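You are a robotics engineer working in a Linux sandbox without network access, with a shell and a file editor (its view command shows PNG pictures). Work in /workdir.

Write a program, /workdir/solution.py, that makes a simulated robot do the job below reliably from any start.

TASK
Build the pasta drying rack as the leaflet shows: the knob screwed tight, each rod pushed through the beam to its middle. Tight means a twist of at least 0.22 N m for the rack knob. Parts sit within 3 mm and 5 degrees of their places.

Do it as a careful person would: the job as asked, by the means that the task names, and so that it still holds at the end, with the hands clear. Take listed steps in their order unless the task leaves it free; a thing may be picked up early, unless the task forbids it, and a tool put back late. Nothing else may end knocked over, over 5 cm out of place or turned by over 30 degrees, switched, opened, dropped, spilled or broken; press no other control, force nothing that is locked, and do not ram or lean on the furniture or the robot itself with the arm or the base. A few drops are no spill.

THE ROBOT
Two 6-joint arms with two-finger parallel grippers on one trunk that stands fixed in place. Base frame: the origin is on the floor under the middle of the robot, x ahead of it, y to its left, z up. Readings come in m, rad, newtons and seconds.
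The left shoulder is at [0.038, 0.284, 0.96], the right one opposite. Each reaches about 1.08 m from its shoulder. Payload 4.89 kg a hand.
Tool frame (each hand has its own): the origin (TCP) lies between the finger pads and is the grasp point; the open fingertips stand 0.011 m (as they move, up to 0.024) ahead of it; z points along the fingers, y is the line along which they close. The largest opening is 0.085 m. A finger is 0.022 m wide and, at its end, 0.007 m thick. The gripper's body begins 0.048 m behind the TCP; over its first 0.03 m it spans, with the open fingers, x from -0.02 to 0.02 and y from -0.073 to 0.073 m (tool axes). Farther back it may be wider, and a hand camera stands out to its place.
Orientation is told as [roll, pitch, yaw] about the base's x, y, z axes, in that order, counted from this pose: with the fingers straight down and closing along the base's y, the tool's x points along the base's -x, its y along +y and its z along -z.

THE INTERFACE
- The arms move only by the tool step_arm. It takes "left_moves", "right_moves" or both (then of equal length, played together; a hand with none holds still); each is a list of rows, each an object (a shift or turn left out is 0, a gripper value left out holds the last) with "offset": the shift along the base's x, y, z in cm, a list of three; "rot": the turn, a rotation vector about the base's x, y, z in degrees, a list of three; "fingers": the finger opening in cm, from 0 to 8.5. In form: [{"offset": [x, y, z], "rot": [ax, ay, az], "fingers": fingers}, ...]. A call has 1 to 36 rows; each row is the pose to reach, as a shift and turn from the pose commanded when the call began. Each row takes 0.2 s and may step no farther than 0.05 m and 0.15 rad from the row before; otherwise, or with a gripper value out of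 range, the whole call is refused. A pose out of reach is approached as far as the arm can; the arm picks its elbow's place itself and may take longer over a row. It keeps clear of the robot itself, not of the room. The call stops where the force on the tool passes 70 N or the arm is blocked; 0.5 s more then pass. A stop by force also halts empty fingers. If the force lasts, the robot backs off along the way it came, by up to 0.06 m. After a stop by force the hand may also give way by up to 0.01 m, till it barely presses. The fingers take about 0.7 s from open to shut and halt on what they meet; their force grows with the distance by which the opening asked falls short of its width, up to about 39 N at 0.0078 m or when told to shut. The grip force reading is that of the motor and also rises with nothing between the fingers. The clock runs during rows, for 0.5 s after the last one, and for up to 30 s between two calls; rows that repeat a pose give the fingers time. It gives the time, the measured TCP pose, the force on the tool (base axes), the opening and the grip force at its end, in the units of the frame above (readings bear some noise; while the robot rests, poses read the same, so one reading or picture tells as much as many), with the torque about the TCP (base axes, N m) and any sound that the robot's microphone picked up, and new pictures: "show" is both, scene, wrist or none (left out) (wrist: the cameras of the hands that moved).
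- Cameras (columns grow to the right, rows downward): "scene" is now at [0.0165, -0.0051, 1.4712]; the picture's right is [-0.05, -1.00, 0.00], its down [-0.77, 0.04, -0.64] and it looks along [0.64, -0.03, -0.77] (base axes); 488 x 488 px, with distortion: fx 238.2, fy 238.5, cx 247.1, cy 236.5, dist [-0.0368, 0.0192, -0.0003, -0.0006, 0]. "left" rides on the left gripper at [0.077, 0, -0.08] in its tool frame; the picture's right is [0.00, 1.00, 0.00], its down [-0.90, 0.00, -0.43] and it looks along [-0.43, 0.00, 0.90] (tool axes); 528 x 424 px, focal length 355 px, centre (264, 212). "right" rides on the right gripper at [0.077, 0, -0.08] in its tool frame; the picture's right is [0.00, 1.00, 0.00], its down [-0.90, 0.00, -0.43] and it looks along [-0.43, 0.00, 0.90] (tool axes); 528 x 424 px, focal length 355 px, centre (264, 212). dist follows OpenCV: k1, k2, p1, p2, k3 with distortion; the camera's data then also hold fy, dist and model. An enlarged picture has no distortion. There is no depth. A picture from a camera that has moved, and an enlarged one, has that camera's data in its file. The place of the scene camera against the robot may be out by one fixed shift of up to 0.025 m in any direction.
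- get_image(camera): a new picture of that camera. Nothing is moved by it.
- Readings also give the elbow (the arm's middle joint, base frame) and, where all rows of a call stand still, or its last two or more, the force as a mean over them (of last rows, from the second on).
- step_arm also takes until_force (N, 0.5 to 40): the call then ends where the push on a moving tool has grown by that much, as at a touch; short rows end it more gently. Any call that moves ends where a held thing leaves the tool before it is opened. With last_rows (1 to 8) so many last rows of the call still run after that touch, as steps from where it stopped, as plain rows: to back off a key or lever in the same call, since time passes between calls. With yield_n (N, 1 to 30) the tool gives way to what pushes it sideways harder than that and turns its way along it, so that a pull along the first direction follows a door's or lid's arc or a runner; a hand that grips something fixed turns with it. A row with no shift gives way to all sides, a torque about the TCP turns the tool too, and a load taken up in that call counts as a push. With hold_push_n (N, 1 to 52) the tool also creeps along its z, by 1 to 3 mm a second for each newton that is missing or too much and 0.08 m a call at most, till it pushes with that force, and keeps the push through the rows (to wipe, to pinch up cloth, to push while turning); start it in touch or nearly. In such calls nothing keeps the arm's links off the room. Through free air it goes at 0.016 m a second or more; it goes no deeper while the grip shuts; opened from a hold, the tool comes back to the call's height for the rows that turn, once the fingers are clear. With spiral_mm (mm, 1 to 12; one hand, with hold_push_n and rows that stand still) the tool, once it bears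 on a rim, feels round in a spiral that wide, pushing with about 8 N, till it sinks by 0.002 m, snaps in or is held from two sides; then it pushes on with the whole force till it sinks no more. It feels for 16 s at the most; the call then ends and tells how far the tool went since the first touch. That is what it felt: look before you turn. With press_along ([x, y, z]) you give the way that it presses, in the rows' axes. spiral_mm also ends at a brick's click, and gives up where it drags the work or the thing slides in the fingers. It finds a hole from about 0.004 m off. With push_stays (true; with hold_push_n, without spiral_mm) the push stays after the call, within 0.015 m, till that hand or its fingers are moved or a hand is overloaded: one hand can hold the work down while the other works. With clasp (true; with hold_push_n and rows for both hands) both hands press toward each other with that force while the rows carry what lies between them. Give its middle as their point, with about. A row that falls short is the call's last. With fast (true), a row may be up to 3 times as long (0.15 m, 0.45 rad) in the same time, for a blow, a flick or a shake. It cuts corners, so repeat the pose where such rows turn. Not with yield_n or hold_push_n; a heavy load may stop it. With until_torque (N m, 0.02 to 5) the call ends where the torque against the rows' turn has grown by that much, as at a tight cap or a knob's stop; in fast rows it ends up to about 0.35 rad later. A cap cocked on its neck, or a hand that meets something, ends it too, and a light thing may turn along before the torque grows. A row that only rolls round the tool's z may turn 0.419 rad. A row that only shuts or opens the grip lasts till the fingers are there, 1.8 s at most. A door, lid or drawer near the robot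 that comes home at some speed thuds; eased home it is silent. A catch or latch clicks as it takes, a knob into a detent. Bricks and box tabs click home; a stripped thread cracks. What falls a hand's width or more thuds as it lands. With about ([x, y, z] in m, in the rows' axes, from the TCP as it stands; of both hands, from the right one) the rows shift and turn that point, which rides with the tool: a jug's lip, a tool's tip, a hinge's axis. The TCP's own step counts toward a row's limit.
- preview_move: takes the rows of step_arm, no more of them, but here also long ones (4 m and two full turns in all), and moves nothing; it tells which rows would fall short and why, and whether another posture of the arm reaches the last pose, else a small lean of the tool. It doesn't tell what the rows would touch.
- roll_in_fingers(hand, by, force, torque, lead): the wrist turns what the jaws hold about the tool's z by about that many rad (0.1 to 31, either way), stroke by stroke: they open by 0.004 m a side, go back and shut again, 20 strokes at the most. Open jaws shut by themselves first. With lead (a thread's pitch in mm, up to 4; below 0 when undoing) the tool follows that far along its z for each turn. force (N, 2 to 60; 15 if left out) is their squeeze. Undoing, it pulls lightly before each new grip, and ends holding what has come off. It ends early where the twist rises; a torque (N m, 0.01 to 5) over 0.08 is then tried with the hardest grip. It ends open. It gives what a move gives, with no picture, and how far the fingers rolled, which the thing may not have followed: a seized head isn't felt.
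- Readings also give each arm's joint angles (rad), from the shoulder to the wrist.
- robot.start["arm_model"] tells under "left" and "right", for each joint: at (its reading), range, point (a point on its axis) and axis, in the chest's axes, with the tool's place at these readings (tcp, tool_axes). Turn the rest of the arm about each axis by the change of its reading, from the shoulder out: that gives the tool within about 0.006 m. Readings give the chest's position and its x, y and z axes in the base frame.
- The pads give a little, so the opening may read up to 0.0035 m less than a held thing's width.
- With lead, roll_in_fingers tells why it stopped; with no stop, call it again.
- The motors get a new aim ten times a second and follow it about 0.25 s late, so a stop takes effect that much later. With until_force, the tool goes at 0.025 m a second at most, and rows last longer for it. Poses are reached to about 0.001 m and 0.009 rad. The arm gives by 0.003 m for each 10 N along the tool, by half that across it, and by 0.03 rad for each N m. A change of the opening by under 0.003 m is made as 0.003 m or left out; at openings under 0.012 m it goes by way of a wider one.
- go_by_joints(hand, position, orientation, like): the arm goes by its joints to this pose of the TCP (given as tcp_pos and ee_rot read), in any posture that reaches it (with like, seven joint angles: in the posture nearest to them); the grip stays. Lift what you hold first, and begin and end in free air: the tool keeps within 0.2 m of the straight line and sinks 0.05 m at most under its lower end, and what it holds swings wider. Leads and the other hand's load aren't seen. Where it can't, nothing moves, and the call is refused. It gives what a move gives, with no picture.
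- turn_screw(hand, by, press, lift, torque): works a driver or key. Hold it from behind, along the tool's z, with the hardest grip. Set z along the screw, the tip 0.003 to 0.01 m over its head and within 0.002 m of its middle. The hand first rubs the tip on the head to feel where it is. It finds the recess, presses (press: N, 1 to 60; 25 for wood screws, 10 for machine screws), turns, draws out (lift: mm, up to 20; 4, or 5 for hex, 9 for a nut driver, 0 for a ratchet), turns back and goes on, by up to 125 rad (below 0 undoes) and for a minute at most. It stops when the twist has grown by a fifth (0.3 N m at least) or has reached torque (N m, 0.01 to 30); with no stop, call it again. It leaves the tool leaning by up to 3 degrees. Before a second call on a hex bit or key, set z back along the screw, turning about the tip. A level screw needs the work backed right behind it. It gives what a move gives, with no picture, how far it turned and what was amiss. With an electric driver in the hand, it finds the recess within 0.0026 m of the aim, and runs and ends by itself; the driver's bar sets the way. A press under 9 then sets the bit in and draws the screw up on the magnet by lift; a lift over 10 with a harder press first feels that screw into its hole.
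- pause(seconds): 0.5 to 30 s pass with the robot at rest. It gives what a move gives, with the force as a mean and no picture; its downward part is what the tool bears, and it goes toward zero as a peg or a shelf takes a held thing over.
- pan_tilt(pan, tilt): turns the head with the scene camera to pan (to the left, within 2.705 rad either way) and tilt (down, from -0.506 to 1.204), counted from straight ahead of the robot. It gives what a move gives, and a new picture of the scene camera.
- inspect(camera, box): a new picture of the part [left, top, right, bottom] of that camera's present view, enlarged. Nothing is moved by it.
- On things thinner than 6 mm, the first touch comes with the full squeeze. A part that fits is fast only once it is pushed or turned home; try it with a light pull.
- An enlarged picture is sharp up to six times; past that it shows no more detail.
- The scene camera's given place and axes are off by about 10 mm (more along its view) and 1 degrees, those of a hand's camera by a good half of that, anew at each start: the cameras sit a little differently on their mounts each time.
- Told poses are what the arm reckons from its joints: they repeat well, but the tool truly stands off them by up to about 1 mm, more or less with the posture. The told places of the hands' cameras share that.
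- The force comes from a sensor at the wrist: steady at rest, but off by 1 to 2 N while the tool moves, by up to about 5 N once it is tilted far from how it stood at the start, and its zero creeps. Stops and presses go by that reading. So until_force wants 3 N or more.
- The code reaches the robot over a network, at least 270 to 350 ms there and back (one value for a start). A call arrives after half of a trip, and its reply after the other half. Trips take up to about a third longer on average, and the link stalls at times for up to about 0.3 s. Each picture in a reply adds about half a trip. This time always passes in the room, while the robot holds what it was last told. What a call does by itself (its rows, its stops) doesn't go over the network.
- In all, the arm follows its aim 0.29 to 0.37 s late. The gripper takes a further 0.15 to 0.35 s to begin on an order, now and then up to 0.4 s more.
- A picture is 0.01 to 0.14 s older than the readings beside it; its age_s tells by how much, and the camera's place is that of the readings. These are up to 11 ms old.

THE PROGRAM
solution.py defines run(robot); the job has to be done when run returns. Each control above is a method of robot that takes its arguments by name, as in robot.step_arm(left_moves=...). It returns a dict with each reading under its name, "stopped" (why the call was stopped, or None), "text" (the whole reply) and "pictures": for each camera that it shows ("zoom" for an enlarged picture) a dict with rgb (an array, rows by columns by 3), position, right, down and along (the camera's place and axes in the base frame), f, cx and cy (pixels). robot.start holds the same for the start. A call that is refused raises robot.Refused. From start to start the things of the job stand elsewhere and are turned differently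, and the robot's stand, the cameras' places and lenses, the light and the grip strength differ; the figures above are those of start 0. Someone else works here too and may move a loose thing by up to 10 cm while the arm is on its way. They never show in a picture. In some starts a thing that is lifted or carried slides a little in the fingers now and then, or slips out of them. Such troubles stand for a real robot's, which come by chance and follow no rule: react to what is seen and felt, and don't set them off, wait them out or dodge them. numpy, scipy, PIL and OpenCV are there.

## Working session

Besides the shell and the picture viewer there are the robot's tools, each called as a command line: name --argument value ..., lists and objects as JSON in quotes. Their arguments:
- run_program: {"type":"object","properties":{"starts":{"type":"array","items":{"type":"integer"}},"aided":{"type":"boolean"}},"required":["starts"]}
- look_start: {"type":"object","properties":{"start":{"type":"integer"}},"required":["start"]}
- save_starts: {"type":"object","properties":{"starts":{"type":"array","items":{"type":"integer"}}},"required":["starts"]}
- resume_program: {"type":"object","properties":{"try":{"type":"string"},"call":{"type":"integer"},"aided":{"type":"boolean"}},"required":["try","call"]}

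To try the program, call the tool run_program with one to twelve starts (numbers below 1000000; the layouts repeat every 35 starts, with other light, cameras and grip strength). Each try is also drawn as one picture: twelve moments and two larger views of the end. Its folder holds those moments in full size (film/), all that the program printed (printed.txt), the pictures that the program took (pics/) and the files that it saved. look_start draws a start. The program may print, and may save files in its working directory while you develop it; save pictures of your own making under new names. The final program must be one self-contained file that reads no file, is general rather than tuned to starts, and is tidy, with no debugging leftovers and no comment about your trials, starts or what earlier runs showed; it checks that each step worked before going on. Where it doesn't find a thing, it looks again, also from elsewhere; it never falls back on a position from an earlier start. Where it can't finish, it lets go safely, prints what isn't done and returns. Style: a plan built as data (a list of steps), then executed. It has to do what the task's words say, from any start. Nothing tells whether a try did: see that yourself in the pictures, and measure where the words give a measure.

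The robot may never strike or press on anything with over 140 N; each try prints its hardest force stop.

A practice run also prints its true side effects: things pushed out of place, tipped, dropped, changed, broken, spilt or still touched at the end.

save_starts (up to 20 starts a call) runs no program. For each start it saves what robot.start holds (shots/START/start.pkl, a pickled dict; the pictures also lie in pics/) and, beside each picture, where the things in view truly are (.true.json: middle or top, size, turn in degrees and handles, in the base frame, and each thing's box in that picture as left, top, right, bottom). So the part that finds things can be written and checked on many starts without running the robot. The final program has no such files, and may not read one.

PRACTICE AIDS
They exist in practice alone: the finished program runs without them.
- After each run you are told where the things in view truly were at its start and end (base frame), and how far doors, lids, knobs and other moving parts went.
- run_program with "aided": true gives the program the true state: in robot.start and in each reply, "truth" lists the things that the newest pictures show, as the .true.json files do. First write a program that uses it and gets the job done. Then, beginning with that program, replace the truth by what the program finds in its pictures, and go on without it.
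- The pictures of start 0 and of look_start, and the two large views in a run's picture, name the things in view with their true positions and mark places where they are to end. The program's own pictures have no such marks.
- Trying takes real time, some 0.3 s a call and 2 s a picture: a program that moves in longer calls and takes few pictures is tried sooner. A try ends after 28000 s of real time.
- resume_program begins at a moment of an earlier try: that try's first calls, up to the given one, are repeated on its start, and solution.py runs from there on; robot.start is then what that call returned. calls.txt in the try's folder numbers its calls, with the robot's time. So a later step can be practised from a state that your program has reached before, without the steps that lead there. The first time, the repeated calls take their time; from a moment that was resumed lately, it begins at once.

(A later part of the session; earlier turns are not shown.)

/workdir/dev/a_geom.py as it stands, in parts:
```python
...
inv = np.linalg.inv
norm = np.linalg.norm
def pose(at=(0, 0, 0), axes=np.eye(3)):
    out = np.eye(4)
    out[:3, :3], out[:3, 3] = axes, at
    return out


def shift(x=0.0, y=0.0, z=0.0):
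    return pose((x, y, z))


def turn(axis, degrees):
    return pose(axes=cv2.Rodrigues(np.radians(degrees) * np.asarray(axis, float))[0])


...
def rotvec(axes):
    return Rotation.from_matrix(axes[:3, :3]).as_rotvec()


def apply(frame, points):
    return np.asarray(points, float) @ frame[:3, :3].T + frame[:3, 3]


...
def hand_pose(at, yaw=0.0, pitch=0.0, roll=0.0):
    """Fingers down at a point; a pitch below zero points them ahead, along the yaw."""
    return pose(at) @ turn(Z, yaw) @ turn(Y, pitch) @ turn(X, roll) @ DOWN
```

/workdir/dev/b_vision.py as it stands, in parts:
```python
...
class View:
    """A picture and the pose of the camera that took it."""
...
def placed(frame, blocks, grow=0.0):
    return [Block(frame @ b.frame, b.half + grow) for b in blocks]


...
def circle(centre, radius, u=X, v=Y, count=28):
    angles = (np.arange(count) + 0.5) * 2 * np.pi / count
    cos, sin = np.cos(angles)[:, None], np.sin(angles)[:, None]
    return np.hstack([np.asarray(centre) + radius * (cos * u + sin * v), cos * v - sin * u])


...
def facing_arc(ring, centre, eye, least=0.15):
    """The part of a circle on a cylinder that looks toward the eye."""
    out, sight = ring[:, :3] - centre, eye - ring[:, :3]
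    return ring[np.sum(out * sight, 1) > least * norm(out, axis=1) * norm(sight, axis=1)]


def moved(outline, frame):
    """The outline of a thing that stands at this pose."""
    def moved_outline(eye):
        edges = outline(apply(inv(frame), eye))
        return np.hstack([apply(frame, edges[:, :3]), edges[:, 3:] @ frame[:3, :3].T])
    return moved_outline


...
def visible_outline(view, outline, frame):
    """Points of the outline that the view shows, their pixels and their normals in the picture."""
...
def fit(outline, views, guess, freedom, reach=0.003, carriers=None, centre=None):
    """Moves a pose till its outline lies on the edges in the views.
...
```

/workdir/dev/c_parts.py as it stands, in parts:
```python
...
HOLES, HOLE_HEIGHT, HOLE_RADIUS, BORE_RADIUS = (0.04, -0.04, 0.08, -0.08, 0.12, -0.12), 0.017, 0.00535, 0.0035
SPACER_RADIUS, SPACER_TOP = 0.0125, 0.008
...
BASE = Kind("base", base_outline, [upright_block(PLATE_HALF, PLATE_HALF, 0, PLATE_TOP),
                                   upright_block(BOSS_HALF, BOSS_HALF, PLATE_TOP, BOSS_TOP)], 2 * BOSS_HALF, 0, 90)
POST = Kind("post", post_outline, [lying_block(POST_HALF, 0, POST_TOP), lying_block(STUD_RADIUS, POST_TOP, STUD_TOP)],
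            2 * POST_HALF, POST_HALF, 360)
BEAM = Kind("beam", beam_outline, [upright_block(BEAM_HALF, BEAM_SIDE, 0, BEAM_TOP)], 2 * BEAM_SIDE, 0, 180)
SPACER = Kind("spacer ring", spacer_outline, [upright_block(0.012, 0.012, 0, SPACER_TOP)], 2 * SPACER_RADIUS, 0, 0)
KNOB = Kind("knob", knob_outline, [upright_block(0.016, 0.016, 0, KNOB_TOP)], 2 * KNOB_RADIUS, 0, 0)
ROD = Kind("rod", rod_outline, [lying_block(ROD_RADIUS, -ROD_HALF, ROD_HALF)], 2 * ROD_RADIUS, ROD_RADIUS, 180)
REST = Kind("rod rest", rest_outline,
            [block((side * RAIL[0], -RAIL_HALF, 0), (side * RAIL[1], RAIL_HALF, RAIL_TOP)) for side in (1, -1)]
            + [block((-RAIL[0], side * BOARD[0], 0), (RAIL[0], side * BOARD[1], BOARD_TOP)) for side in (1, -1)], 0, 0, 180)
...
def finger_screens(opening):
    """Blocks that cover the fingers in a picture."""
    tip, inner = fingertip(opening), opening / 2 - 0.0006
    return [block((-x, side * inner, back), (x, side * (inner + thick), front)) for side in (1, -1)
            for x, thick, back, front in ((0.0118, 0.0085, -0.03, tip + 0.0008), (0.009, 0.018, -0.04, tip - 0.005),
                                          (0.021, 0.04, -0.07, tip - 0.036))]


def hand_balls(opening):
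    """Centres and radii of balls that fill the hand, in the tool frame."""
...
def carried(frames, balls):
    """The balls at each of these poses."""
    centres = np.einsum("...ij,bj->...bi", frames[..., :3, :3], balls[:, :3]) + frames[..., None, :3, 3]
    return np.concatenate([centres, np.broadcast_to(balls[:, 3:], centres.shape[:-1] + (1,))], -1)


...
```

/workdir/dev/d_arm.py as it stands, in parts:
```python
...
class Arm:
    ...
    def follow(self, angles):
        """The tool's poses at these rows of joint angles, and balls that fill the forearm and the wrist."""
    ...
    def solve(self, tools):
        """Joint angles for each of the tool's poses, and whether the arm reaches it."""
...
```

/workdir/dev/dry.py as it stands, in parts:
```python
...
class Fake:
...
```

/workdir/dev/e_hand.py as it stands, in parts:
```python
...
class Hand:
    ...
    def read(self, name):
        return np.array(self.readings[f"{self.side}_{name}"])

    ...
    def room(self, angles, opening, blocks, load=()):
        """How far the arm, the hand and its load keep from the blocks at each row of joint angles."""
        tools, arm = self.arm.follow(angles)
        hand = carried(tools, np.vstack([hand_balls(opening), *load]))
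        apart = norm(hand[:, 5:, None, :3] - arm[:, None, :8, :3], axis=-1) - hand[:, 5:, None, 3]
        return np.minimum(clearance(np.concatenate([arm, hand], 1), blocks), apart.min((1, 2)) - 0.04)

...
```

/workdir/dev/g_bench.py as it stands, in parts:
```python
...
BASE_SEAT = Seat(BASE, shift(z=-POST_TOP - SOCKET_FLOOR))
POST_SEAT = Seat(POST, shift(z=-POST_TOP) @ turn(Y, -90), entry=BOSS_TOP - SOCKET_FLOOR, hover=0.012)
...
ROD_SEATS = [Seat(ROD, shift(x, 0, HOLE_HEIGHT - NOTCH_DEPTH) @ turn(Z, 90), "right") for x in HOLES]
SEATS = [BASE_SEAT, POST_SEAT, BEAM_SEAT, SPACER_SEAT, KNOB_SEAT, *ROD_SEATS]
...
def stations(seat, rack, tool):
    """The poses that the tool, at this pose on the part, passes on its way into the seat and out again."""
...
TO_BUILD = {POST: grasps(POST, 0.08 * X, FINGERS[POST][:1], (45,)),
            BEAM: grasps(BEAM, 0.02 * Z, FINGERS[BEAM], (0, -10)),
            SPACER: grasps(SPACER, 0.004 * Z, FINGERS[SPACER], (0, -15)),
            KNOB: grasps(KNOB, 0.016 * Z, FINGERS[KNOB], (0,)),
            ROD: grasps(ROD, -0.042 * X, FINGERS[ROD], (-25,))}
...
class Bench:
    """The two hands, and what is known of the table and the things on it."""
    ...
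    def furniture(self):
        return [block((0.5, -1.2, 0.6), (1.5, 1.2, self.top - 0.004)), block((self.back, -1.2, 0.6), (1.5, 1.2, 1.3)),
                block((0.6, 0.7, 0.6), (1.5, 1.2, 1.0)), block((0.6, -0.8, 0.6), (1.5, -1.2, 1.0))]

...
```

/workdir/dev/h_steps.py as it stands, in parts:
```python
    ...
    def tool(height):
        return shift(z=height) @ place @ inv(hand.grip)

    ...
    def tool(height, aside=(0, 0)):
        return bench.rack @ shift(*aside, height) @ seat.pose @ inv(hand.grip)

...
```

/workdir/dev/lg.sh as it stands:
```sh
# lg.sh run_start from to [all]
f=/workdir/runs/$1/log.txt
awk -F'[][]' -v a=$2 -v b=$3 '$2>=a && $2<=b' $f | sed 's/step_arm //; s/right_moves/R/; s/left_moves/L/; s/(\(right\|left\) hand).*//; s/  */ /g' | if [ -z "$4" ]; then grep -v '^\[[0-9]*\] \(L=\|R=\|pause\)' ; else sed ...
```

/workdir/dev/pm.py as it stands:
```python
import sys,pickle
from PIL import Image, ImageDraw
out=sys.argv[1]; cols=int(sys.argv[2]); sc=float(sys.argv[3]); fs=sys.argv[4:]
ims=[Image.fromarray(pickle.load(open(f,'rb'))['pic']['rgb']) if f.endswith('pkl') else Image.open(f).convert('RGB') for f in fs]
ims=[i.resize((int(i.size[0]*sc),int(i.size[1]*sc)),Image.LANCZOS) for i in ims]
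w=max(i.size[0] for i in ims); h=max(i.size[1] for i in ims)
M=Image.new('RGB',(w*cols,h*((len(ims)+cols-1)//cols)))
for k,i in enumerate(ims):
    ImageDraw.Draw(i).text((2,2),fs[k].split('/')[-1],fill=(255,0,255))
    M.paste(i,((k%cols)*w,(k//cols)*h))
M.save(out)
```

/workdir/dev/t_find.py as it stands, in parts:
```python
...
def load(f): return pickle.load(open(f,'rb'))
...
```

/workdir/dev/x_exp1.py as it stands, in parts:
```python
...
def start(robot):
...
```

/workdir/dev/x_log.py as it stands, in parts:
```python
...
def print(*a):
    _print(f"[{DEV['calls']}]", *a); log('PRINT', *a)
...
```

```bash
cd /workdir && sh dev/lg.sh 018_start7 82 104 all; echo ...; sh dev/lg.sh 018_start7 222 247 all; echo; sh dev/lg.sh 018_start10 50 60
```

```text
[82] fit f082_010_locate_base S 0.94 W 0.94 228 moved mm [ 1.3 -0.1 0.1] deg [0. 0. 0.3] at [0.8061 0.1056 0.7388] 35.3
[82] STEP lay the parts ready t 193.7
[82] STEP stand the post in the socket t 193.7
[82] take post left cost 2.2 opening 0.045 spin mm [0. 0. 0.] deg [0. 0. 0.] goal False
[83] R=26 t 200.4 at [ 0.5773 -0.5169 1.0924] F [0.5 0. 0.5] o 0.0853 0.1 
[84] R=6 t 202.5 at [ 0.5 -0.5498 1.1 ] F [ 0.4 -0.3 0.1] o 0.0853 0.0 
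[85] L=21 t 207.7 at [0.9206 0.3635 0.8208] F [ 2.1 1.2 -3.9] o 0.0853 0.0 
[86] fit f086_011_locate_post S 1.00 W 1.00 204 moved mm [-2.1 -0.1 -0. ] deg [0. 0. 0.2] at [0.9201 0.2104 0.7507] 90.2
[87] L=3 t 209.8 at [0.9212 0.3276 0.7889] F [ 2.3 0.8 -3.2] o 0.0452 0.2 
[88] L=4 until_force=6 t 212.5 at [0.921 0.3032 0.7644] F [ 2.6 1.3 -3.1] o 0.0452 0.1 
[89] L=1 t 214.9 at [0.9209 0.3034 0.7648] F [ 2.7 1.5 -1.5] o 0.024 36.0 
[90] L=5 t 216.6 at [0.921 0.3032 0.8247] F [ 2.4 0.8 -3.3] o 0.0 25.7 stopped in row 5 
[90] PRINT stand the post in the socket: the post slipped out of the fingers
[90] STEP free the hands t 216.6
[91] L=1 t 217.8 at [0.921 0.3032 0.8244] F [ 2.8 0.6 -3.4] o 0.0 26.3 
[91] STEP find the parts t 217.8
[92] L=21 t 222.9 at [0.4988 0.549 1.0987] F [ 0.2 0. -0.2] o 0.0853 0.1 
[93] R=14 t 226.7 at [ 0.7605 -0.3293 1.14 ] F [ 0.7 -0.3 0.3] o 0.0853 0.1 
[95] R=14 t 231.0 at [ 0.4993 -0.5499 1.1006] F [ 1.4 -0.3 0.3] o 0.0853 0.1 
[96] L=14 t 234.7 at [0.7592 0.3288 1.1387] F [ 0.2 0.3 -0.1] o 0.0853 0.1 
[98] L=12 t 238.6 at [0.721 0.0292 1.14 ] F [ 0.1 -0.2 0.1] o 0.0853 0.0 
[99] stock top 0.7387 missing [] base [0.804 0.107 0.739] 35; rod rest [ 0.822 -0.417 0.739] 89; beam [1.027 0.239 0.739] 80; post [0.92 0.21 0.751] 89; rod [ 0.843 -0.41
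[99] STEP choose a site for the rack t 238.6
[99] STEP clear the site t 238.6
[99] STEP set the base on the site t 238.6
[99] STEP lay the parts ready t 238.6
[99] STEP stand the post in the socket t 238.6
[99] take post left cost 2.2 opening 0.045 spin mm [0. 0. 0.] deg [0. 0. 0.] goal False
[100] L=19 t 247.3 at [0.9205 0.3619 0.8206] F [ 2.3 0.6 -3.5] o 0.0853 0.0 
[101] fit f101_012_locate_post S 1.00 W 1.00 202 moved mm [-1.5 0.1 -0.1] deg [0. 0. 0.1] at [0.9196 0.2089 0.7506] 90.0
[102] L=3 t 249.4 at [0.9209 0.3257 0.7892] F [ 2.4 0.9 -3.2] o 0.0452 0.2 
[103] L=4 until_force=6 t 252.1 at [0.921 0.3015 0.7644] F [ 2.7 1.1 -3.3] o 0.0452 0.0 
[104] L=1 t 253.9 at [0.9209 0.3017 0.7649] F [ 2.1 1.3 -1.6] o 0.024 35.8 
...
[222] R=3 t 648.8 at [ 0.8843 -0.3536 0.8047] F [ 1.6 -0.4 0.9] o 0.028 0.0 
[223] R=4 until_force=6 t 651.5 at [ 0.8834 -0.3685 0.7727] F [1.5 0.1 0.4] o 0.028 0.1 
[224] R=1 t 653.2 at [ 0.8834 -0.3685 0.7728] F [1.6 0.3 0.5] o 0.01 36.2 
[225] R=5 t 655.1 at [ 0.8835 -0.3686 0.8327] F [ 1.3 -0.3 -0.4] o 0.01 36.2 
[225] TRUE drying rod [0.883, -0.418, 0.817] -1.0 90
[226] R=26 t 661.4 at [0.7545 0.023 1.1179] F [ 0. -0.9 1.1] o 0.01 36.3 
[226] TRUE drying rod [0.795, 0.052, 1.099] 144.0 93
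[227] R=1 t 662.5 at [0.7546 0.0229 1.118 ] F [-0.2 -1. 1.4] o 0.01 35.7 
[228] fit f228_033_regard_rod S 0.72 W 0.62 107 moved mm [-15.2 0.1 -8.5] deg [ 0. 18.3 0.1] 
[228] fit f228_034_find_beam_beam S 0.90 W 0.89 432 moved mm [ 2.5 -0.4 -0.4] deg [ 0.2 -0.3 -0.9] at [0.8055 0.1058 0.9746] -55.8
[229] R=8 t 666.0 at [ 0.6497 -0.0481 1.0497] F [-0.7 0.1 2.3] o 0.01 35.7 
[229] TRUE drying rod [0.693, -0.018, 1.048] 61.0 74
[230] R=4 t 667.8 at [ 0.6501 -0.0483 0.9797] F [-1.1 0.1 2.7] o 0.01 36.2 
[230] TRUE drying rod [0.694, -0.018, 0.978] 60.0 74
[231] R=3 t 669.4 at [ 0.6646 -0.0381 0.9799] F [-1.5 0.2 2. ] o 0.01 35.5 
[231] TRUE drying rod [0.708, -0.008, 0.978] 61.0 74
[232] fit f232_035_regard_rod S 0.65 W 0.32 94 moved mm [ 9. -0.2 6.7] deg [ 0. 10.1 0. ] 
[232] fit f232_036_find_beam_beam S 0.29 W 0.26 28 moved mm [-5.4 -0. -0.4] deg [-0. -0. -0.] at [0.8025 0.1104 0.9742] -55.8
[232] PRINT push the first inner rod to its middle: the beam isn't where it was
[232] STEP free the hands t 669.4
[233] R=1 t 671.5 at [ 0.6646 -0.0382 0.9801] F [-1.3 0.5 2.5] o 0.01 35.5 
[234] R=3 t 673.0 at [ 0.6504 -0.0479 0.989 ] F [-1.3 0. 2. ] o 0.01 35.8 
[234] TRUE drying rod [0.694, -0.017, 0.988] 61.0 74
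[235] R=26 t 679.3 at [ 0.8862 -0.3538 0.834 ] F [1.7 0.6 0.7] o 0.01 35.7 
[235] TRUE drying rod [0.888, -0.407, 0.838] -69.0 68
[236] R=3 t 680.8 at [ 0.8848 -0.3635 0.817 ] F [2.1 0.1 0.5] o 0.01 35.7 
[236] TRUE drying rod [0.884, -0.416, 0.825] -73.0 64
[237] fit f237_037_regard_rod S 0.57 W 0.41 93 moved mm [-3.6 0.3 -6.6] deg [ 0.2 -6.2 0.2] 
[238] R=3 until_force=6 t 684.2 at [ 0.884 -0.3655 0.7833] F [ 2. 0. -0.3] o 0.01 35.5 stopped in row 3 
[238] TRUE drying rod [0.884, -0.419, 0.784] -64.0 74
[238] PRINT free the hands: something lies where the rod is to go
[238] STEP free the hands t 684.2
[239] R=1 t 685.4 at [ 0.8839 -0.3652 0.7832] F [ 2.5 0.2 -0.2] o 0.01 35.4 
[240] R=4 t 687.1 at [ 0.8835 -0.3664 0.8101] F [ 2. -0.1 -0.2] o 0.01 35.3 
[240] TRUE drying rod [0.883, -0.42, 0.809] -62.0 76
[241] R=26 t 694.0 at [ 0.8772 -0.6146 0.878 ] F [-0.5 0.2 2. ] o 0.01 35.6 
[241] TRUE drying rod [0.931, -0.626, 0.874] 32.0 78
[242] R=6 t 696.1 at [ 0.8081 -0.601 0.7977] F [-0.6 -0.7 2.1] o 0.01 36.0 
[242] TRUE drying rod [0.863, -0.601, 0.792] 40.0 80
[243] fit f243_038_regard_rod S 0.45 W 0.37 101 moved mm [-5.4 -0. -2.7] deg [ 0. -3.8 -0. ] 
[244] R=3 until_force=6 t 699.7 at [ 0.809 -0.6 0.7642] F [-0.3 -0.4 2.7] o 0.01 36.2 stopped in row 3 
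[244] TRUE drying rod [0.864, -0.599, 0.755] 61.0 85
[244] PRINT free the hands: something lies where the rod is to go
[244] STEP free the hands t 699.7
[245] R=1 t 700.8 at [ 0.8077 -0.5999 0.7642] F [-0.7 0. 2.2] o 0.01 35.8 
[246] R=5 t 702.8 at [ 0.8075 -0.5995 0.7977] F [-0.7 -0.2 1.1] o 0.01 36.1 
[246] TRUE drying rod [0.863, -0.599, 0.788] 61.0 85
[246] PRINT free the hands: the right arm doesn't reach there
[246] STEP free the hands t 702.8
[247] R=1 t 704.4 at [ 0.8075 -0.5995 0.7977] F [-0.6 -0.1 1.3] o 0.01 35.8 
[247] PRINT free the hands: the right arm doesn't reach there
[247] STEP free the hands t 704.4

[50] fit f050_005_regard_post S 0.98 W 0.99 117 moved mm [-0. -0. -0.2] deg [ 0. -0.1 0.2] 
[51] TRUE rack post [0.871, 0.514, 0.76] 75.0 90
[52] TRUE rack post [0.871, 0.514, 0.752] 75.0 90
[54] STEP set the base on the site t 117.1
[54] take base right cost 0.8 opening 0.085 spin mm [0. 0. 0.] deg [0. 0. 0.] goal mm [805. 105. 739.5] deg [ 0. 0. 35.]
[59] fit f059_006_locate_base S 0.12 W 0.10 249 moved mm [ 13.1 -12.4 0.1] deg [0. 0. 0.2] at [ 0.902 -0.0018 0.7396] 52.5
[59] PRINT set the base on the site: the base isn't where it lay
[59] STEP free the hands t 132.6
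[59] STEP find the parts t 132.6
```

```bash
cd /workdir && python dev/pm.py pics/m.png 2 0.8 runs/018_start7/f228_033* runs/018_start7/f232_035* runs/018_start1/f149_022* runs/018_start1/f152_023* && sh dev/lg.sh 018_start7 218 229 | grep -v "TRUE [^d]"
```

```text
[218] STEP push the first inner rod to its middle t 635.4
[218] take rod right cost 1.5 opening 0.028 spin mm [0. 0. 0.] deg [ 0. 0. 180.] goal False
[221] fit f221_032_locate_rod S 0.97 W 0.96 198 moved mm [ 0.8 -0. 0.8] deg [0. 0.1 0. ] at [ 0.8836 -0.4177 0.7565] 89.2
[225] TRUE drying rod [0.883, -0.418, 0.817] -1.0 90
[226] TRUE drying rod [0.795, 0.052, 1.099] 144.0 93
[228] fit f228_033_regard_rod S 0.72 W 0.62 107 moved mm [-15.2 0.1 -8.5] deg [ 0. 18.3 0.1] 
[228] fit f228_034_find_beam_beam S 0.90 W 0.89 432 moved mm [ 2.5 -0.4 -0.4] deg [ 0.2 -0.3 -0.9] at [0.8055 0.1058 0.9746] -55.8
[229] TRUE drying rod [0.693, -0.018, 1.048] 61.0 74
```

View /workdir/pics/m.png

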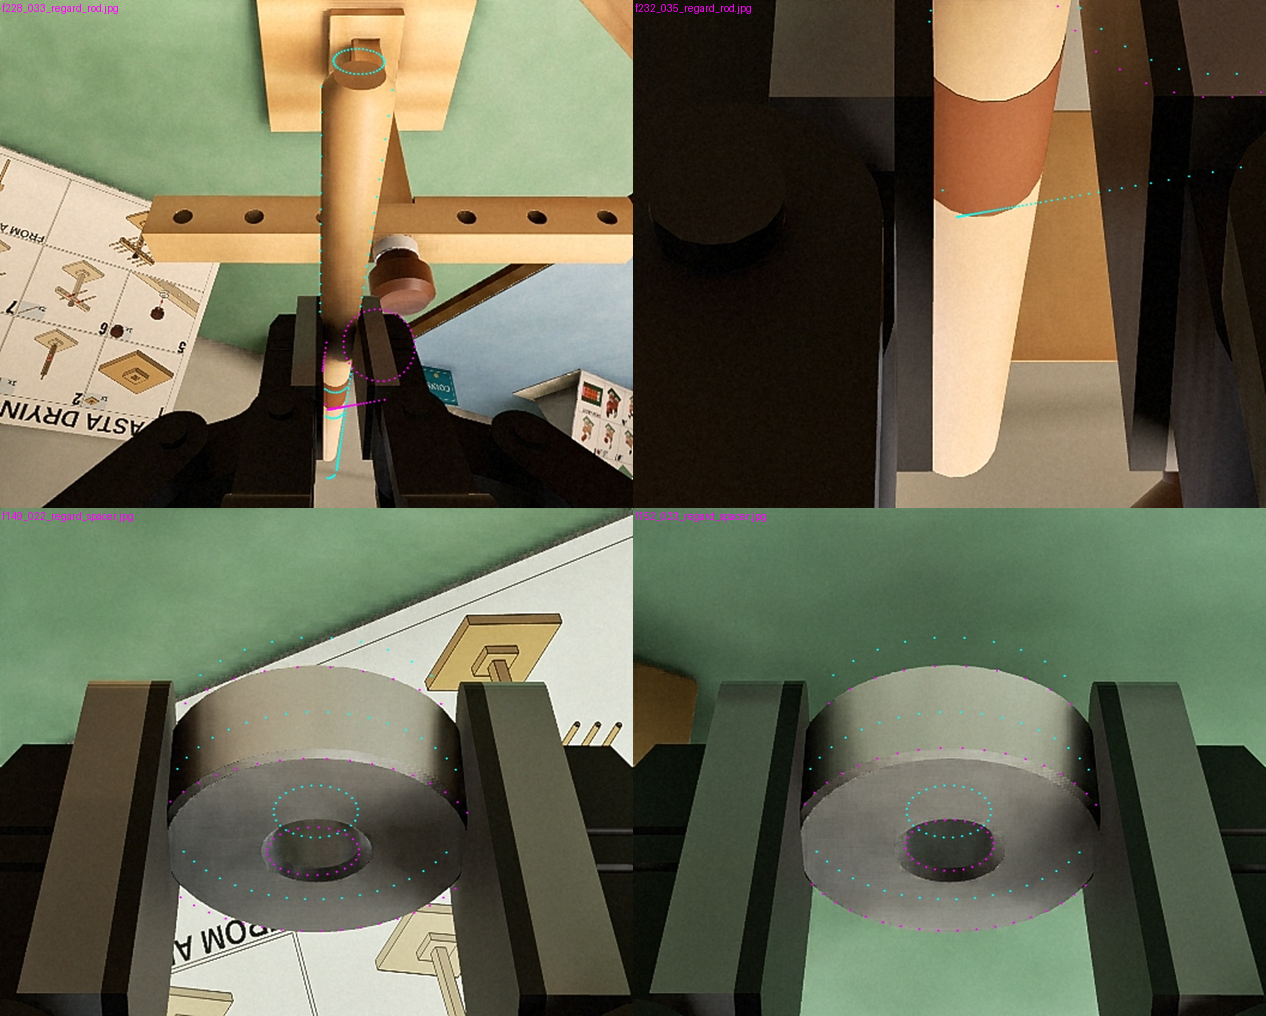

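```bash
cd /workdir/dev && cat dry.py && cat build.py
```

```text
"""Runs the program against a perfect kinematic robot without pictures, on the surveyed layouts."""
import sys,os,pickle,time,traceback
G={}; exec(compile(''.join(open(f'/workdir/dev/{f}.py').read() for f in 'a_geom b_vision c_parts d_arm e_hand f_find g_bench h_steps'.split()),'sol','exec'),G); globals().update(G)
np.set_printoptions(precision=3,suppress=True,linewidth=170)
KINDS={k.name:k for k in (BASE,REST,BEAM,POST,ROD,KNOB,SPACER)}
class Fake:
    class Refused(Exception): pass
    def __init__(s,rd):
        s.start=rd; s.rd=dict(rd); s.arm={h:Arm(rd['arm_model'][h],rd['chest position']) for h in('left','right')}
        s.T={h:pose(rd[h+'_tcp_pos'],Rotation.from_euler('xyz',rd[h+'_ee_rot']).as_matrix())@DOWN for h in s.arm}
        s.t=0; s.pics=0; s.width=0; s.tq=0; s.notes=[]; s.floor=None; s.least=9
    def reply(s,**k):
        for h,T in s.T.items():
            s.rd[h+'_tcp_pos']=T[:3,3].tolist(); s.rd[h+'_ee_rot']=Rotation.from_matrix((T@DOWN)[:3,:3]).as_euler('xyz').tolist()
            s.rd[h+'_joint angles']=np.insert(s.arm[h].solve([T])[0][0],2,0).tolist(); s.rd[h+'_torque']=[0,0,s.tq]; s.rd[h+'_mean force']=[0,0,0]
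        s.t+=0.85
        return {**s.rd,'stopped':None,'text':'',**k}
    def step_arm(s,**kw):
        for h in s.T:
            T0=s.T[h]; assert len(kw.get(h+'_moves',[]))<=36
            for r in kw.get(h+'_moves',[]):
                T=pose(T0[:3,3]+np.array(r.get('offset',[0,0,0]))/100,cv2.Rodrigues(np.radians(r.get('rot',[0.,0,0])))[0]@T0[:3,:3])
                d,a=gap(T,s.T[h]); assert d<0.05 and a<8.59,(d,a)
                s.t+=max(0.2,d/0.025 if 'until_force' in kw else 0)
                if 'hold_push_n' in kw: s.tq+=a*0.01
                q,ok=s.arm[h].solve([T])
                if not ok[0]: s.notes.append(f'OUT OF REACH {h} {T[:3,3]} {q}')
                s.least=min(s.least,q[0,2])
                s.T[h]=T
                if 'fingers' in r: s.rd[h+'_opening']=r['fingers']/100 or s.width
        return s.reply()
    def pause(s,**kw): return s.reply()
    def roll_in_fingers(s,**kw): s.t+=160; return s.reply(stopped='twist')
    def pic(s,h):
        C=s.T[h]@NOMINAL_MOUNT; s.pics+=1; s.t+=0.5
        return dict(rgb=np.zeros((424,528,3),np.uint8),f=355,cx=264,cy=212,position=C[:3,3],right=C[:3,0],down=C[:3,1],along=C[:3,2])
    def get_image(s,camera): return dict(pictures={camera:s.pic(camera)},text='',stopped=None)
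    def inspect(s,camera,box): return dict(pictures={'zoom':s.pic(camera)},text='',stopped=None)
G['track']=lambda o,v,guess,*a:Fit(guess,1.0,1.0,100)
G['find_mount']=lambda shots:(NOMINAL_MOUNT,1.0)
_close,_carry=close_on,carry
def P(T): return '(%.2f %.2f %d)'%(T[0,3],T[1,3],heading(T[:,0]))
def dry(st,lay=None,verbose=False):
    lay=lay or pickle.load(open(f'/workdir/dev/lay/{st}.pkl','rb'))
    r=Fake(pickle.load(open(f'/workdir/shots/{st}/start.pkl','rb'))); B=[]; snaps=[]
    def stock(b,views):
        if b.edges is None:
            B.append(b); b.top,b.edges,b.back=lay['top'],lay['edges'],lay['back']; b.loose=[Thing(KINDS[n],p) for n,p in lay['loose']]
            snaps.append([(t.kind.name,t.pose) for t in b.loose])
        elif b.rack is not None and not b.built and not b.lying(BASE): b.loose.append(Thing(BASE,b.place(BASE_SEAT)))
        return []
    Bench.take_stock=stock
    def close(hand,kind,place,grasp):
        r.width=kind.width; r.tq=0; _close(hand,kind,place,grasp)
        tilt=np.degrees(np.arccos(min(1,-hand.tool[2,2])))+0.3
        if kind is ROD: r.notes.append('r%d%s'%(tilt,'' if grasp.opening>0.025 else '!%d'%(1000*grasp.opening)))
        elif grasp.opening<FINGERS[kind][0][1]: r.notes.append('tight')
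        if kind is POST and abs(tilt-45)<1 and B[0].built and len(snaps)==1: snaps.append([(t.kind.name,t.pose) for t in B[0].loose]+[('base',B[0].place(BASE_SEAT))])
    def car(b,p):
        r.notes.append('%s:%s%d>%s'%(p.thing.kind.name[:4],p.side[0],np.degrees(np.arccos(-p.grasp.tool[2,2])),P(p.goal))); _carry(b,p)
    G['close_on'],G['carry']=close,car
    out=[]; G['print']=lambda *a:out.append(' '.join(map(str,a)))
    t0=time.process_time(); run(r)
    print(st,'t%d pics%d cpu%d elbow%.2f'%(r.t,r.pics,time.process_time()-t0,r.least),'site',P(B[0].rack) if B[0].rack is not None else None,*r.notes[:16],*[o for o in out[:3] if 'is built' not in o],flush=True)
    pickle.dump((snaps,lay['edges']),open(f'/tmp/snap{st}.pkl','wb'))
    return not out[:-1] and 'is built' in out[-1]
if __name__=='__main__':
    for st in map(int,sys.argv[1:]): dry(st)
"""usage: build.py out files... [--state ckpt]"""
import sys,base64,zlib
args=sys.argv[1:]
state=None
if '--state' in args:
    k=args.index('--state'); state=args[k+1]; args=args[:k]+args[k+2:]
s=''.join(open('/workdir/dev/'+f).read() for f in args)
if state: s+='\nSTATE=%r\n'%base64.b64encode(zlib.compress(open(state,'rb').read())).decode()
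open('/workdir/solution.py','w').write(s)
compile(s,'solution.py','exec')
```

```bash
cd /workdir/dev && export OMP_NUM_THREADS=1 OPENBLAS_NUM_THREADS=1 && cat > t_hold.py <<'EOF'
from dry import *
r=Fake(pickle.load(open('/workdir/shots/0/start.pkl','rb'))); b=Bench(r)
L,R=b.hands['left'],b.hands['right']
def balls(h,tool,op):
    q,ok=h.arm.solve(tool); t,a=h.arm.follow(q)
    return np.concatenate([a,carried(t,hand_balls(op))],1),q,ok
for site in [(0.76,0.06,-45),(0.805,0.105,-55),(0.82,0.15,-45),(0.76,0.0,-25),(0.8,0.1,-70),(0.72,0.1,-45)]:
    rack=shift(site[0],site[1],0.74)@turn(Z,site[2])@inv(BASE_SEAT.pose)
    g=TO_BUILD[ROD][0].tool
    rt=np.concatenate([stations(s,rack,g) for s in ROD_SEATS]+[[rack@turn(Z,90)@shift(-0.06,0,0.16)@g]])
    RB,q,ok=balls(R,rt,0.03)
    print(site,'right ok',ok.all())
    blocks=b.furniture()+[bl for s in SEATS if s is not POST_SEAT for bl in s.blocks(rack)]
    cands={'post90':rack@hand_pose((0,0,-0.07),0,-90),'post80':rack@hand_pose((0,0,-0.10),0,-80),'post70':rack@hand_pose((0,0,-0.13),0,-70),'post90low':rack@hand_pose((0,0,-0.09),0,-90)}
    for yaw in (-60,-90,-120):
        for lean in (0,30): cands[f'knob{yaw},{lean}']=hand_pose(apply(rack,(0,0,0.06)),yaw,-lean)
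    for n,t in cands.items():
        LB,ql,okl=balls(L,t[None],0.03)
        d=norm(RB[:,:,None,:3]-LB[0][None,None,:,:3],axis=-1)-RB[:,:,None,3]-LB[0][None,None,:,3]
        print('  ',n,okl[0],ql[0],'arms %.3f'%d.min(),'room %.3f'%L.room(ql,0.03,blocks)[0])
EOF
python t_hold.py 2>&1 | head -48
```

```text
(0.76, 0.06, -45) right ok True
   post90 True [ 0.102  1.072  1.615  4.258  0.887 -0.   ] arms 0.044 room 0.017
   post80 True [ 0.106  1.023  1.688  4.058  0.904 -0.139] arms 0.047 room 0.026
   post70 True [ 0.119  0.975  1.732  3.844  0.951 -0.263] arms 0.044 room 0.022
   post90low True [ 0.102  1.115  1.596  4.282  0.887 -0.   ] arms 0.062 room -0.003
   knob-60,0 True [ 0.304  0.731  0.824  1.554  1.571 -0.743] arms -0.011 room -0.006
   knob-60,30 True [ 0.184  0.509  1.361  2.229  1.181 -0.792] arms 0.004 room -0.006
   knob-90,0 True [ 0.304  0.731  0.824  1.554  1.571 -1.267] arms -0.011 room -0.003
   knob-90,30 True [ 0.147  0.605  1.139  1.828  1.053 -1.402] arms 0.018 room -0.004
   knob-120,0 True [ 0.304  0.731  0.824  1.554  1.571 -1.79 ] arms -0.011 room -0.003
   knob-120,30 True [ 0.156  0.787  0.756  1.338  1.085 -1.989] arms 0.020 room -0.004
(0.805, 0.105, -55) right ok True
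   post90 True [-0.028  1.139  1.417  4.127  0.582 -0.   ] arms 0.044 room 0.017
   post80 True [-0.023  1.071  1.53   3.863  0.61  -0.255] arms 0.047 room 0.026
   post70 True [-0.009  1.008  1.599  3.606  0.685 -0.462] arms 0.044 room 0.022
   post90low True [-0.028  1.179  1.398  4.148  0.582 -0.   ] arms 0.062 room -0.003
   knob-60,0 True [ 0.234  0.806  0.691  1.497  1.571 -0.814] arms -0.025 room -0.006
   knob-60,30 True [ 0.11   0.57   1.257  2.157  1.156 -0.868] arms -0.021 room -0.007
   knob-90,0 True [ 0.234  0.806  0.691  1.497  1.571 -1.337] arms -0.025 room -0.005
   knob-90,30 True [ 0.08   0.684  0.998  1.728  1.049 -1.479] arms 0.018 room -0.005
   knob-120,0 True [ 0.234  0.806  0.691  1.497  1.571 -1.861] arms -0.025 room -0.002
   knob-120,30 True [ 0.094  0.912  0.521  1.197  1.099 -2.058] arms 0.018 room -0.002
(0.82, 0.15, -45) right ok True
   post90 True [-0.06   1.113  1.491  4.175  0.725 -0.   ] arms 0.044 room 0.017
   post80 True [-0.055  1.056  1.582  3.949  0.747 -0.192] arms 0.047 room 0.026
   post70 True [-0.042  1.001  1.638  3.717  0.807 -0.356] arms 0.044 room 0.022
   post90low True [-0.06   1.154  1.472  4.197  0.725 -0.   ] arms 0.062 room -0.003
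   knob-60,0 True [ 0.174  0.797  0.707  1.504  1.571 -0.873] arms -0.019 room -0.006
   knob-60,30 True [ 0.044  0.573  1.245  2.12   1.136 -0.936] arms 0.004 room -0.006
   knob-90,0 True [ 0.174  0.797  0.707  1.504  1.571 -1.396] arms -0.019 room -0.003
   knob-90,30 True [ 0.02   0.696  0.969  1.676  1.047 -1.548] arms 0.018 room -0.004
   knob-120,0 True [ 0.174  0.797  0.707  1.504  1.571 -1.92 ] arms -0.019 room -0.003
   knob-120,30 True [ 0.038  0.94   0.463  1.139  1.113 -2.118] arms 0.020 room -0.004
(0.76, 0.0, -25) right ok True
   post90 True [ 0.349  1.088  1.565  4.224  1.484 -0.   ] arms 0.044 room 0.017
   post80 True [ 0.35   1.045  1.622  4.063  1.486 -0.015] arms 0.047 room 0.026
   post70 True [ 0.352  1.007  1.653  3.88   1.491 -0.029] arms 0.044 room 0.022
   post90low True [ 0.349  1.13   1.546  4.247  1.484 -0.   ] arms 0.062 room -0.003
   knob-60,0 True [ 0.376  0.835  0.64   1.474  1.571 -0.672] arms 0.003 room -0.005
   knob-60,30 True [ 0.269  0.572  1.27   2.232  1.212 -0.707] arms 0.018 room -0.005
   knob-90,0 True [ 0.376  0.835  0.64   1.474  1.571 -1.195] arms 0.017 room -0.002
   knob-90,30 True [ 0.227  0.665  1.051  1.845  1.062 -1.31 ] arms 0.018 room -0.002
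   knob-120,0 True [ 0.376  0.835  0.64   1.474  1.571 -1.719] arms 0.025 room -0.006
   knob-120,30 True [ 0.229  0.862  0.63   1.327  1.072 -1.907] arms 0.022 room -0.007
(0.8, 0.1, -70) right ok True
   post90 True [-0.063  1.208  1.233  4.012  0.286 -0.   ] arms 0.044 room 0.017
   post80 True [-0.058  1.082  1.451  3.553  0.338 -0.525] arms 0.047 room 0.026
   post70 True [-0.042  0.994  1.54   3.227  0.461 -0.823] arms 0.044 room 0.022
```

```bash
cd /workdir/dev && export OMP_NUM_THREADS=1 OPENBLAS_NUM_THREADS=1 && cat > vl.py <<'EOF'
"""loads the program's names and saved views"""
import sys,os,pickle,time,glob
G=globals(); exec(compile(''.join(open(f'/workdir/dev/{f}.py').read() for f in 'a_geom b_vision c_parts d_arm e_hand f_find g_bench h_steps'.split()),'sol','exec'),G)
np.set_printoptions(precision=3,suppress=True,linewidth=170)
KINDS={k.name:k for k in (BASE,REST,BEAM,POST,ROD,KNOB,SPACER)}
def load(p):
    d=pickle.load(open(p if p.startswith('/') else '/workdir/runs/'+p,'rb'))
    v=View(dict(rgb=cv2.imdecode(d['png'],1),f=d['f'],cx=d['cx'],cy=d['cy']),d['camera'],d['tool'],placed(d['tool'],finger_screens(d['opening'])))
    return v,d
def P6(T): return '%s %s'%(np.round(T[:3,3]*1000,1),np.round(np.degrees(rotvec(T)),1))
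def show(view,items=(),scale=1.5):
    img=cv2.resize(view.rgb.clip(0,255).astype(np.uint8),None,fx=scale,fy=scale,interpolation=cv2.INTER_CUBIC)
    for (o,f),col in zip(items,[(255,0,255),(0,255,255),(255,0,0),(0,0,255)]*9):
        for p in visible_outline(view,o,f)[1]:
            cv2.circle(img,tuple(int(k) for k in np.round(((p+0.5)*scale-0.5)*8)),7,col,-1,cv2.LINE_AA,3)
    return img
def save(imgs,cols=2,name='/workdir/pics/m.png'):
    imgs=list(imgs); imgs+=[imgs[0]*0]*(-len(imgs)%cols)
    cv2.imwrite(name,np.vstack([np.hstack(imgs[k:k+cols]) for k in range(0,len(imgs),cols)])[...,::-1])
EOF
cat > t_sp.py <<'EOF'
from vl import *
def mk(c,b):
    def o(eye):
        rim=circle((0,0,SPACER_TOP-c),SPACER_RADIUS,count=48)
        return np.vstack([circle((0,0,SPACER_TOP),SPACER_RADIUS-c,count=48),circle((0,0,SPACER_TOP),BORE_RADIUS+b),
            facing_arc(rim,(SPACER_TOP-c)*Z,eye,0.2),facing_arc(circle((0,0,c),SPACER_RADIUS,count=48),c*Z,eye,0.3)])
    return o
vs=[load(p) for p in ('018_start0/v151.pkl','018_start0/v157.pkl')]
for c in (0.0003,0.0005,0.0007):
    for b in (0.0005,0.0007,0.0009,0.0011):
        fs=[fit(moved(mk(c,b),d['grip']),[v],np.eye(4),(0.002,0.0003,0.002,0.3,2,0.3),0.002,[v.tool]) for v,d in vs]
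        print(c,b,*['%.2f %s'%(f.support,P6(f.pose)) for f in fs])
ims=[]
for v,d in vs:
    f=fit(moved(mk(0.0005,0.0008),d['grip']),[v],np.eye(4),(0.002,0.0003,0.002,0.3,2,0.3),0.002,[v.tool])
    ims.append(show(v,[(mk(0.0005,0.0008),v.tool@f.pose@d['grip'])],1.3))
for p in ('018_start0/v169.pkl','018_start0/v114.pkl'):
    v,d=load(p); k=KINDS[d['held']]
    f=fit(moved(k.outline,d['grip']),[v],np.eye(4),(0.002,0.0003,0.002,0.3,2,0.3),0.002,[v.tool])
    ims.append(show(v,[(k.outline,v.tool@f.pose@d['grip'])],1.3))
save(ims)
EOF
python t_sp.py
```

```text
0.0003 0.0005 0.50 [-0.1 -0.  -1.1] [-0.1  0.1  0. ] 0.53 [ 1.   0.  -2.2] [ 0.   1.2 -0. ]
0.0003 0.0007 0.52 [ 0.1 -0.  -1.5] [-0.   0.3  0. ] 0.52 [ 0.7 -0.  -1.9] [-0.1  1.   0. ]
0.0003 0.0009 0.68 [-1.  -0.  -0.6] [-0.1  0.8  0. ] 0.69 [-1.   0.   0.2] [-0.   0.9  0. ]
0.0003 0.0011 0.56 [-1.4 -0.   0.1] [-0.1  0.5  0. ] 0.50 [-0.3 -0.  -0. ] [-0. -0.  0.]
0.0005 0.0005 0.63 [-0.2 -0.1 -1.4] [-0.1  0.3  0. ] 0.61 [-0.3 -0.  -0.5] [-0.1  0.3  0. ]
0.0005 0.0007 0.70 [-0.1 -0.1 -1.5] [-0.1  0.4  0. ] 0.64 [-0.2 -0.  -0.6] [-0.   0.4  0. ]
0.0005 0.0009 0.82 [-0.2 -0.1 -1.5] [-0.1  0.4  0. ] 0.80 [-0.3 -0.  -0.5] [-0.   0.4  0. ]
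0.0005 0.0011 0.57 [-0.2 -0.1 -1.5] [-0.1  0.4  0. ] 0.58 [-0.3 -0.  -0.5] [-0.   0.3  0. ]
0.0007 0.0005 0.48 [ 1.  -0.1 -2.9] [-0.1  0.3  0. ] 0.46 [ 0.7 -0.  -1.8] [-0.   0.1  0. ]
0.0007 0.0007 0.68 [ 1.  -0.1 -3. ] [-0.1  0.3  0. ] 0.68 [ 0.9 -0.1 -2.1] [-0.   0.3  0. ]
0.0007 0.0009 0.66 [ 0.8 -0.  -2.6] [-0.   0.2  0. ] 0.66 [ 0.6 -0.  -1.6] [ 0.   0.2 -0. ]
0.0007 0.0011 0.50 [ 0.3  0.1 -2.2] [ 0.2  0.3 -0.1] 0.47 [ 0.4  0.1 -1.5] [ 0.1  0.3 -0. ]
```

View /workdir/pics/m.png

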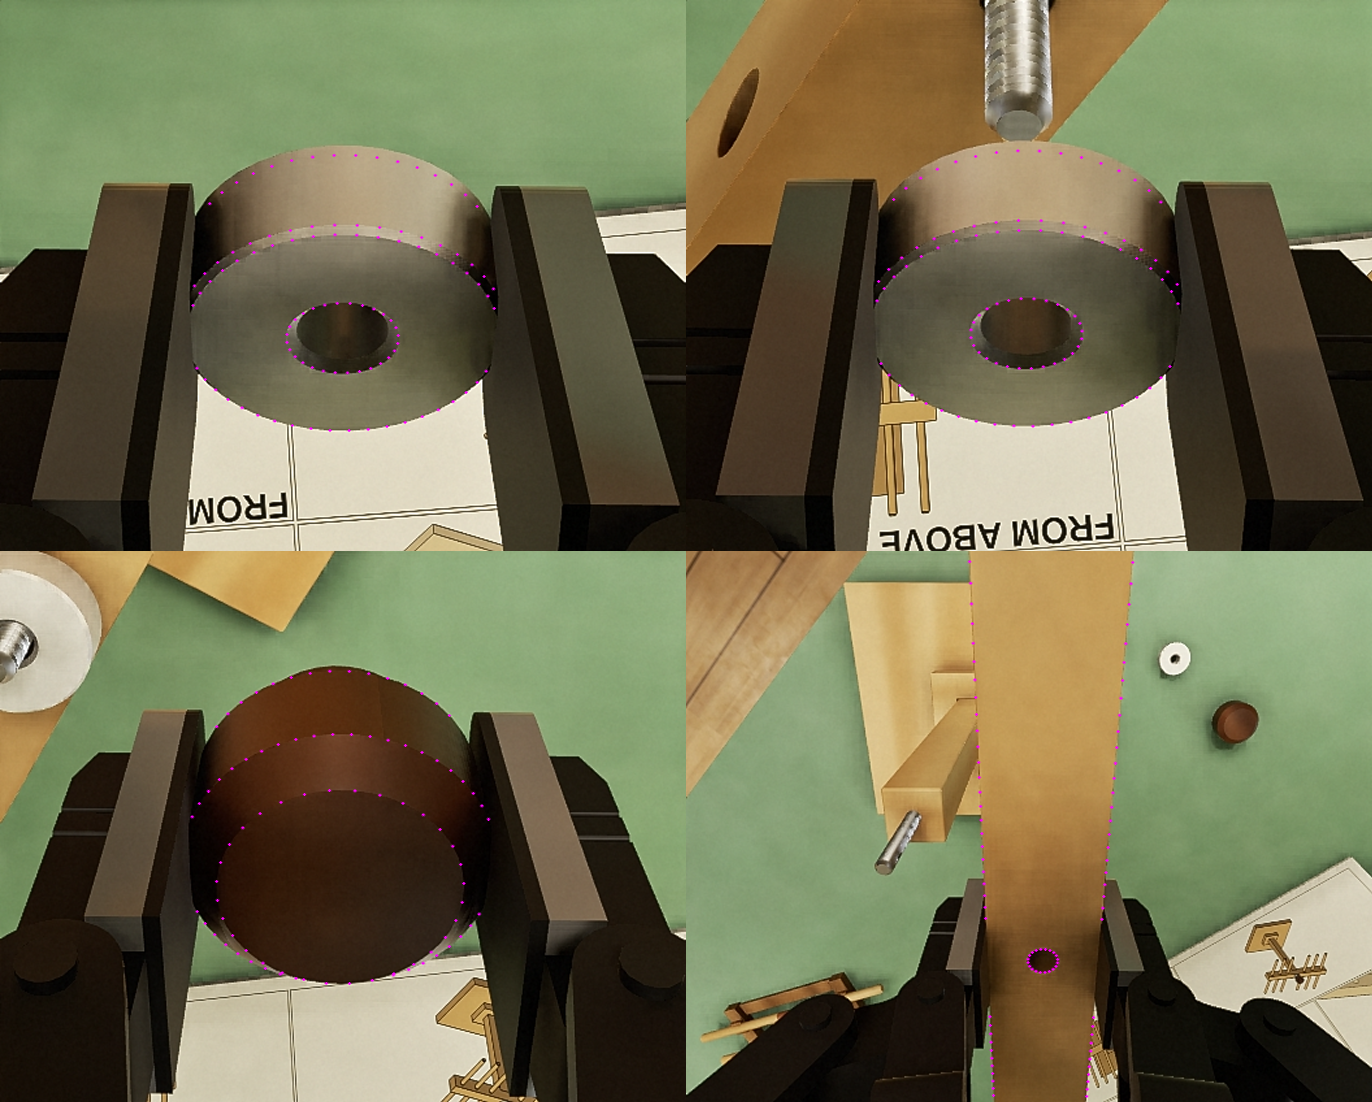

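```bash
cd /workdir/dev && export OMP_NUM_THREADS=1 OPENBLAS_NUM_THREADS=1 && cat > t_sp.py <<'EOF'
from vl import *
def mk(c,b,lo):
    def o(eye):
        rim=circle((0,0,SPACER_TOP-c),SPACER_RADIUS,count=48)
        return np.vstack([circle((0,0,SPACER_TOP),SPACER_RADIUS-c,count=48),circle((0,0,SPACER_TOP),BORE_RADIUS+b),
            facing_arc(rim,(SPACER_TOP-c)*Z,eye,0.2),facing_arc(circle((0,0,lo),SPACER_RADIUS,count=48),lo*Z,eye,0.3)])
    return o
vs=[load(p) for p in ('018_start0/v151.pkl','018_start0/v157.pkl')]+[load(p) for p in sorted(glob.glob('/workdir/runs/018_start*/v*.pkl')) if 'start0' not in p and 'start1/' not in p and pickle.load(open(p,'rb'))['held']=='spacer ring' and pickle.load(open(p,'rb'))['f']>1000][::2]
print(len(vs))
for c in (0.0004,0.0005,0.0006):
    for b in (0.0008,0.0009,0.001):
      for lo in (0,-0.0002):
        fs=[fit(moved(mk(c,b,lo),d['grip']),[v],np.eye(4),(0.002,0.0003,0.002,0.3,2,0.3),0.002,[v.tool]) for v,d in vs]
        print(c,b,lo,*['%.2f'%f.support for f in fs],P6(fs[0].pose))
v,d=vs[0]; print([ (t['name'],t.get('size')) for t in d['truth']])
EOF
python t_sp.py
```

```text
5
0.0004 0.0008 0 0.77 0.75 0.64 0.74 0.86 [ 0.7 -0.1 -3. ] [-0.   1.3  0. ]
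0.0004 0.0008 -0.0002 0.84 0.82 0.72 0.72 0.84 [ 0.5 -0.1 -2.5] [-0.1  1.   0. ]
0.0004 0.0009 0 0.70 0.70 0.64 0.70 0.81 [ 0.2 -0.  -2.3] [-0.   1.2  0. ]
0.0004 0.0009 -0.0002 0.81 0.80 0.67 0.71 0.82 [ 0.3 -0.  -2.5] [-0.   1.3  0. ]
0.0004 0.001 0 0.61 0.64 0.51 0.58 0.69 [ 0.2  0.  -2.2] [ 0.   1.2 -0. ]
0.0004 0.001 -0.0002 0.78 0.73 0.58 0.60 0.60 [ 0.3 -0.  -2.4] [-0.   1.3  0. ]
0.0005 0.0008 0 0.83 0.84 0.75 0.82 0.84 [ 0.7 -0.1 -2.9] [-0.1  1.2  0. ]
0.0005 0.0008 -0.0002 0.92 0.94 0.80 0.85 0.95 [ 0.5 -0.1 -2.6] [-0.1  1.   0. ]
0.0005 0.0009 0 0.81 0.81 0.78 0.78 0.83 [-0.2 -0.1 -1.5] [-0.1  0.4  0. ]
0.0005 0.0009 -0.0002 0.89 0.86 0.78 0.85 0.85 [ 0.2 -0.1 -2.2] [-0.1  0.8  0. ]
0.0005 0.001 0 0.76 0.75 0.66 0.64 0.71 [-0.2 -0.1 -1.4] [-0.1  0.4  0. ]
0.0005 0.001 -0.0002 0.81 0.75 0.68 0.74 0.80 [ 0.2 -0.1 -2.1] [-0.1  0.8  0. ]
0.0006 0.0008 0 0.76 0.82 0.66 0.82 0.82 [ 0.8 -0.1 -3. ] [-0.1  0.8  0. ]
0.0006 0.0008 -0.0002 0.87 0.88 0.74 0.88 0.91 [ 0.6 -0.1 -2.7] [-0.1  0.6  0. ]
0.0006 0.0009 0 0.80 0.78 0.67 0.77 0.80 [ 0.4 -0.1 -2.2] [-0.1  0.5  0. ]
0.0006 0.0009 -0.0002 0.90 0.86 0.69 0.86 0.84 [ 0.5 -0.1 -2.5] [-0.1  0.6  0. ]
0.0006 0.001 0 0.71 0.72 0.51 0.67 0.67 [ 0.4 -0.  -2.4] [-0.   0.6  0. ]
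0.0006 0.001 -0.0002 0.80 0.80 0.55 0.77 0.77 [ 0.6 -0.1 -2.6] [-0.1  0.7  0. ]
[('pasta rack base', [0.19, 0.19, 0.036]), ('rack post', [0.024, 0.024, 0.277]), ('rack beam', [0.28, 0.026, 0.03]), ('spacer ring', [0.024, 0.024, 0.009]), ('drying rod', [0.01, 0.01, 0.24]), ('drying rod', [0.01, 0.01, 0.24]), ('drying rod', [0.01, 0.01, 0.24]), ('drying rod', [0.01, 0.01, 0.24]), ('drying rod', [0.01, 0.01, 0.24]), ('drying rod', [0.01, 0.01, 0.24]), ('rack knob', [0.034, 0.034, 0.027])]
```

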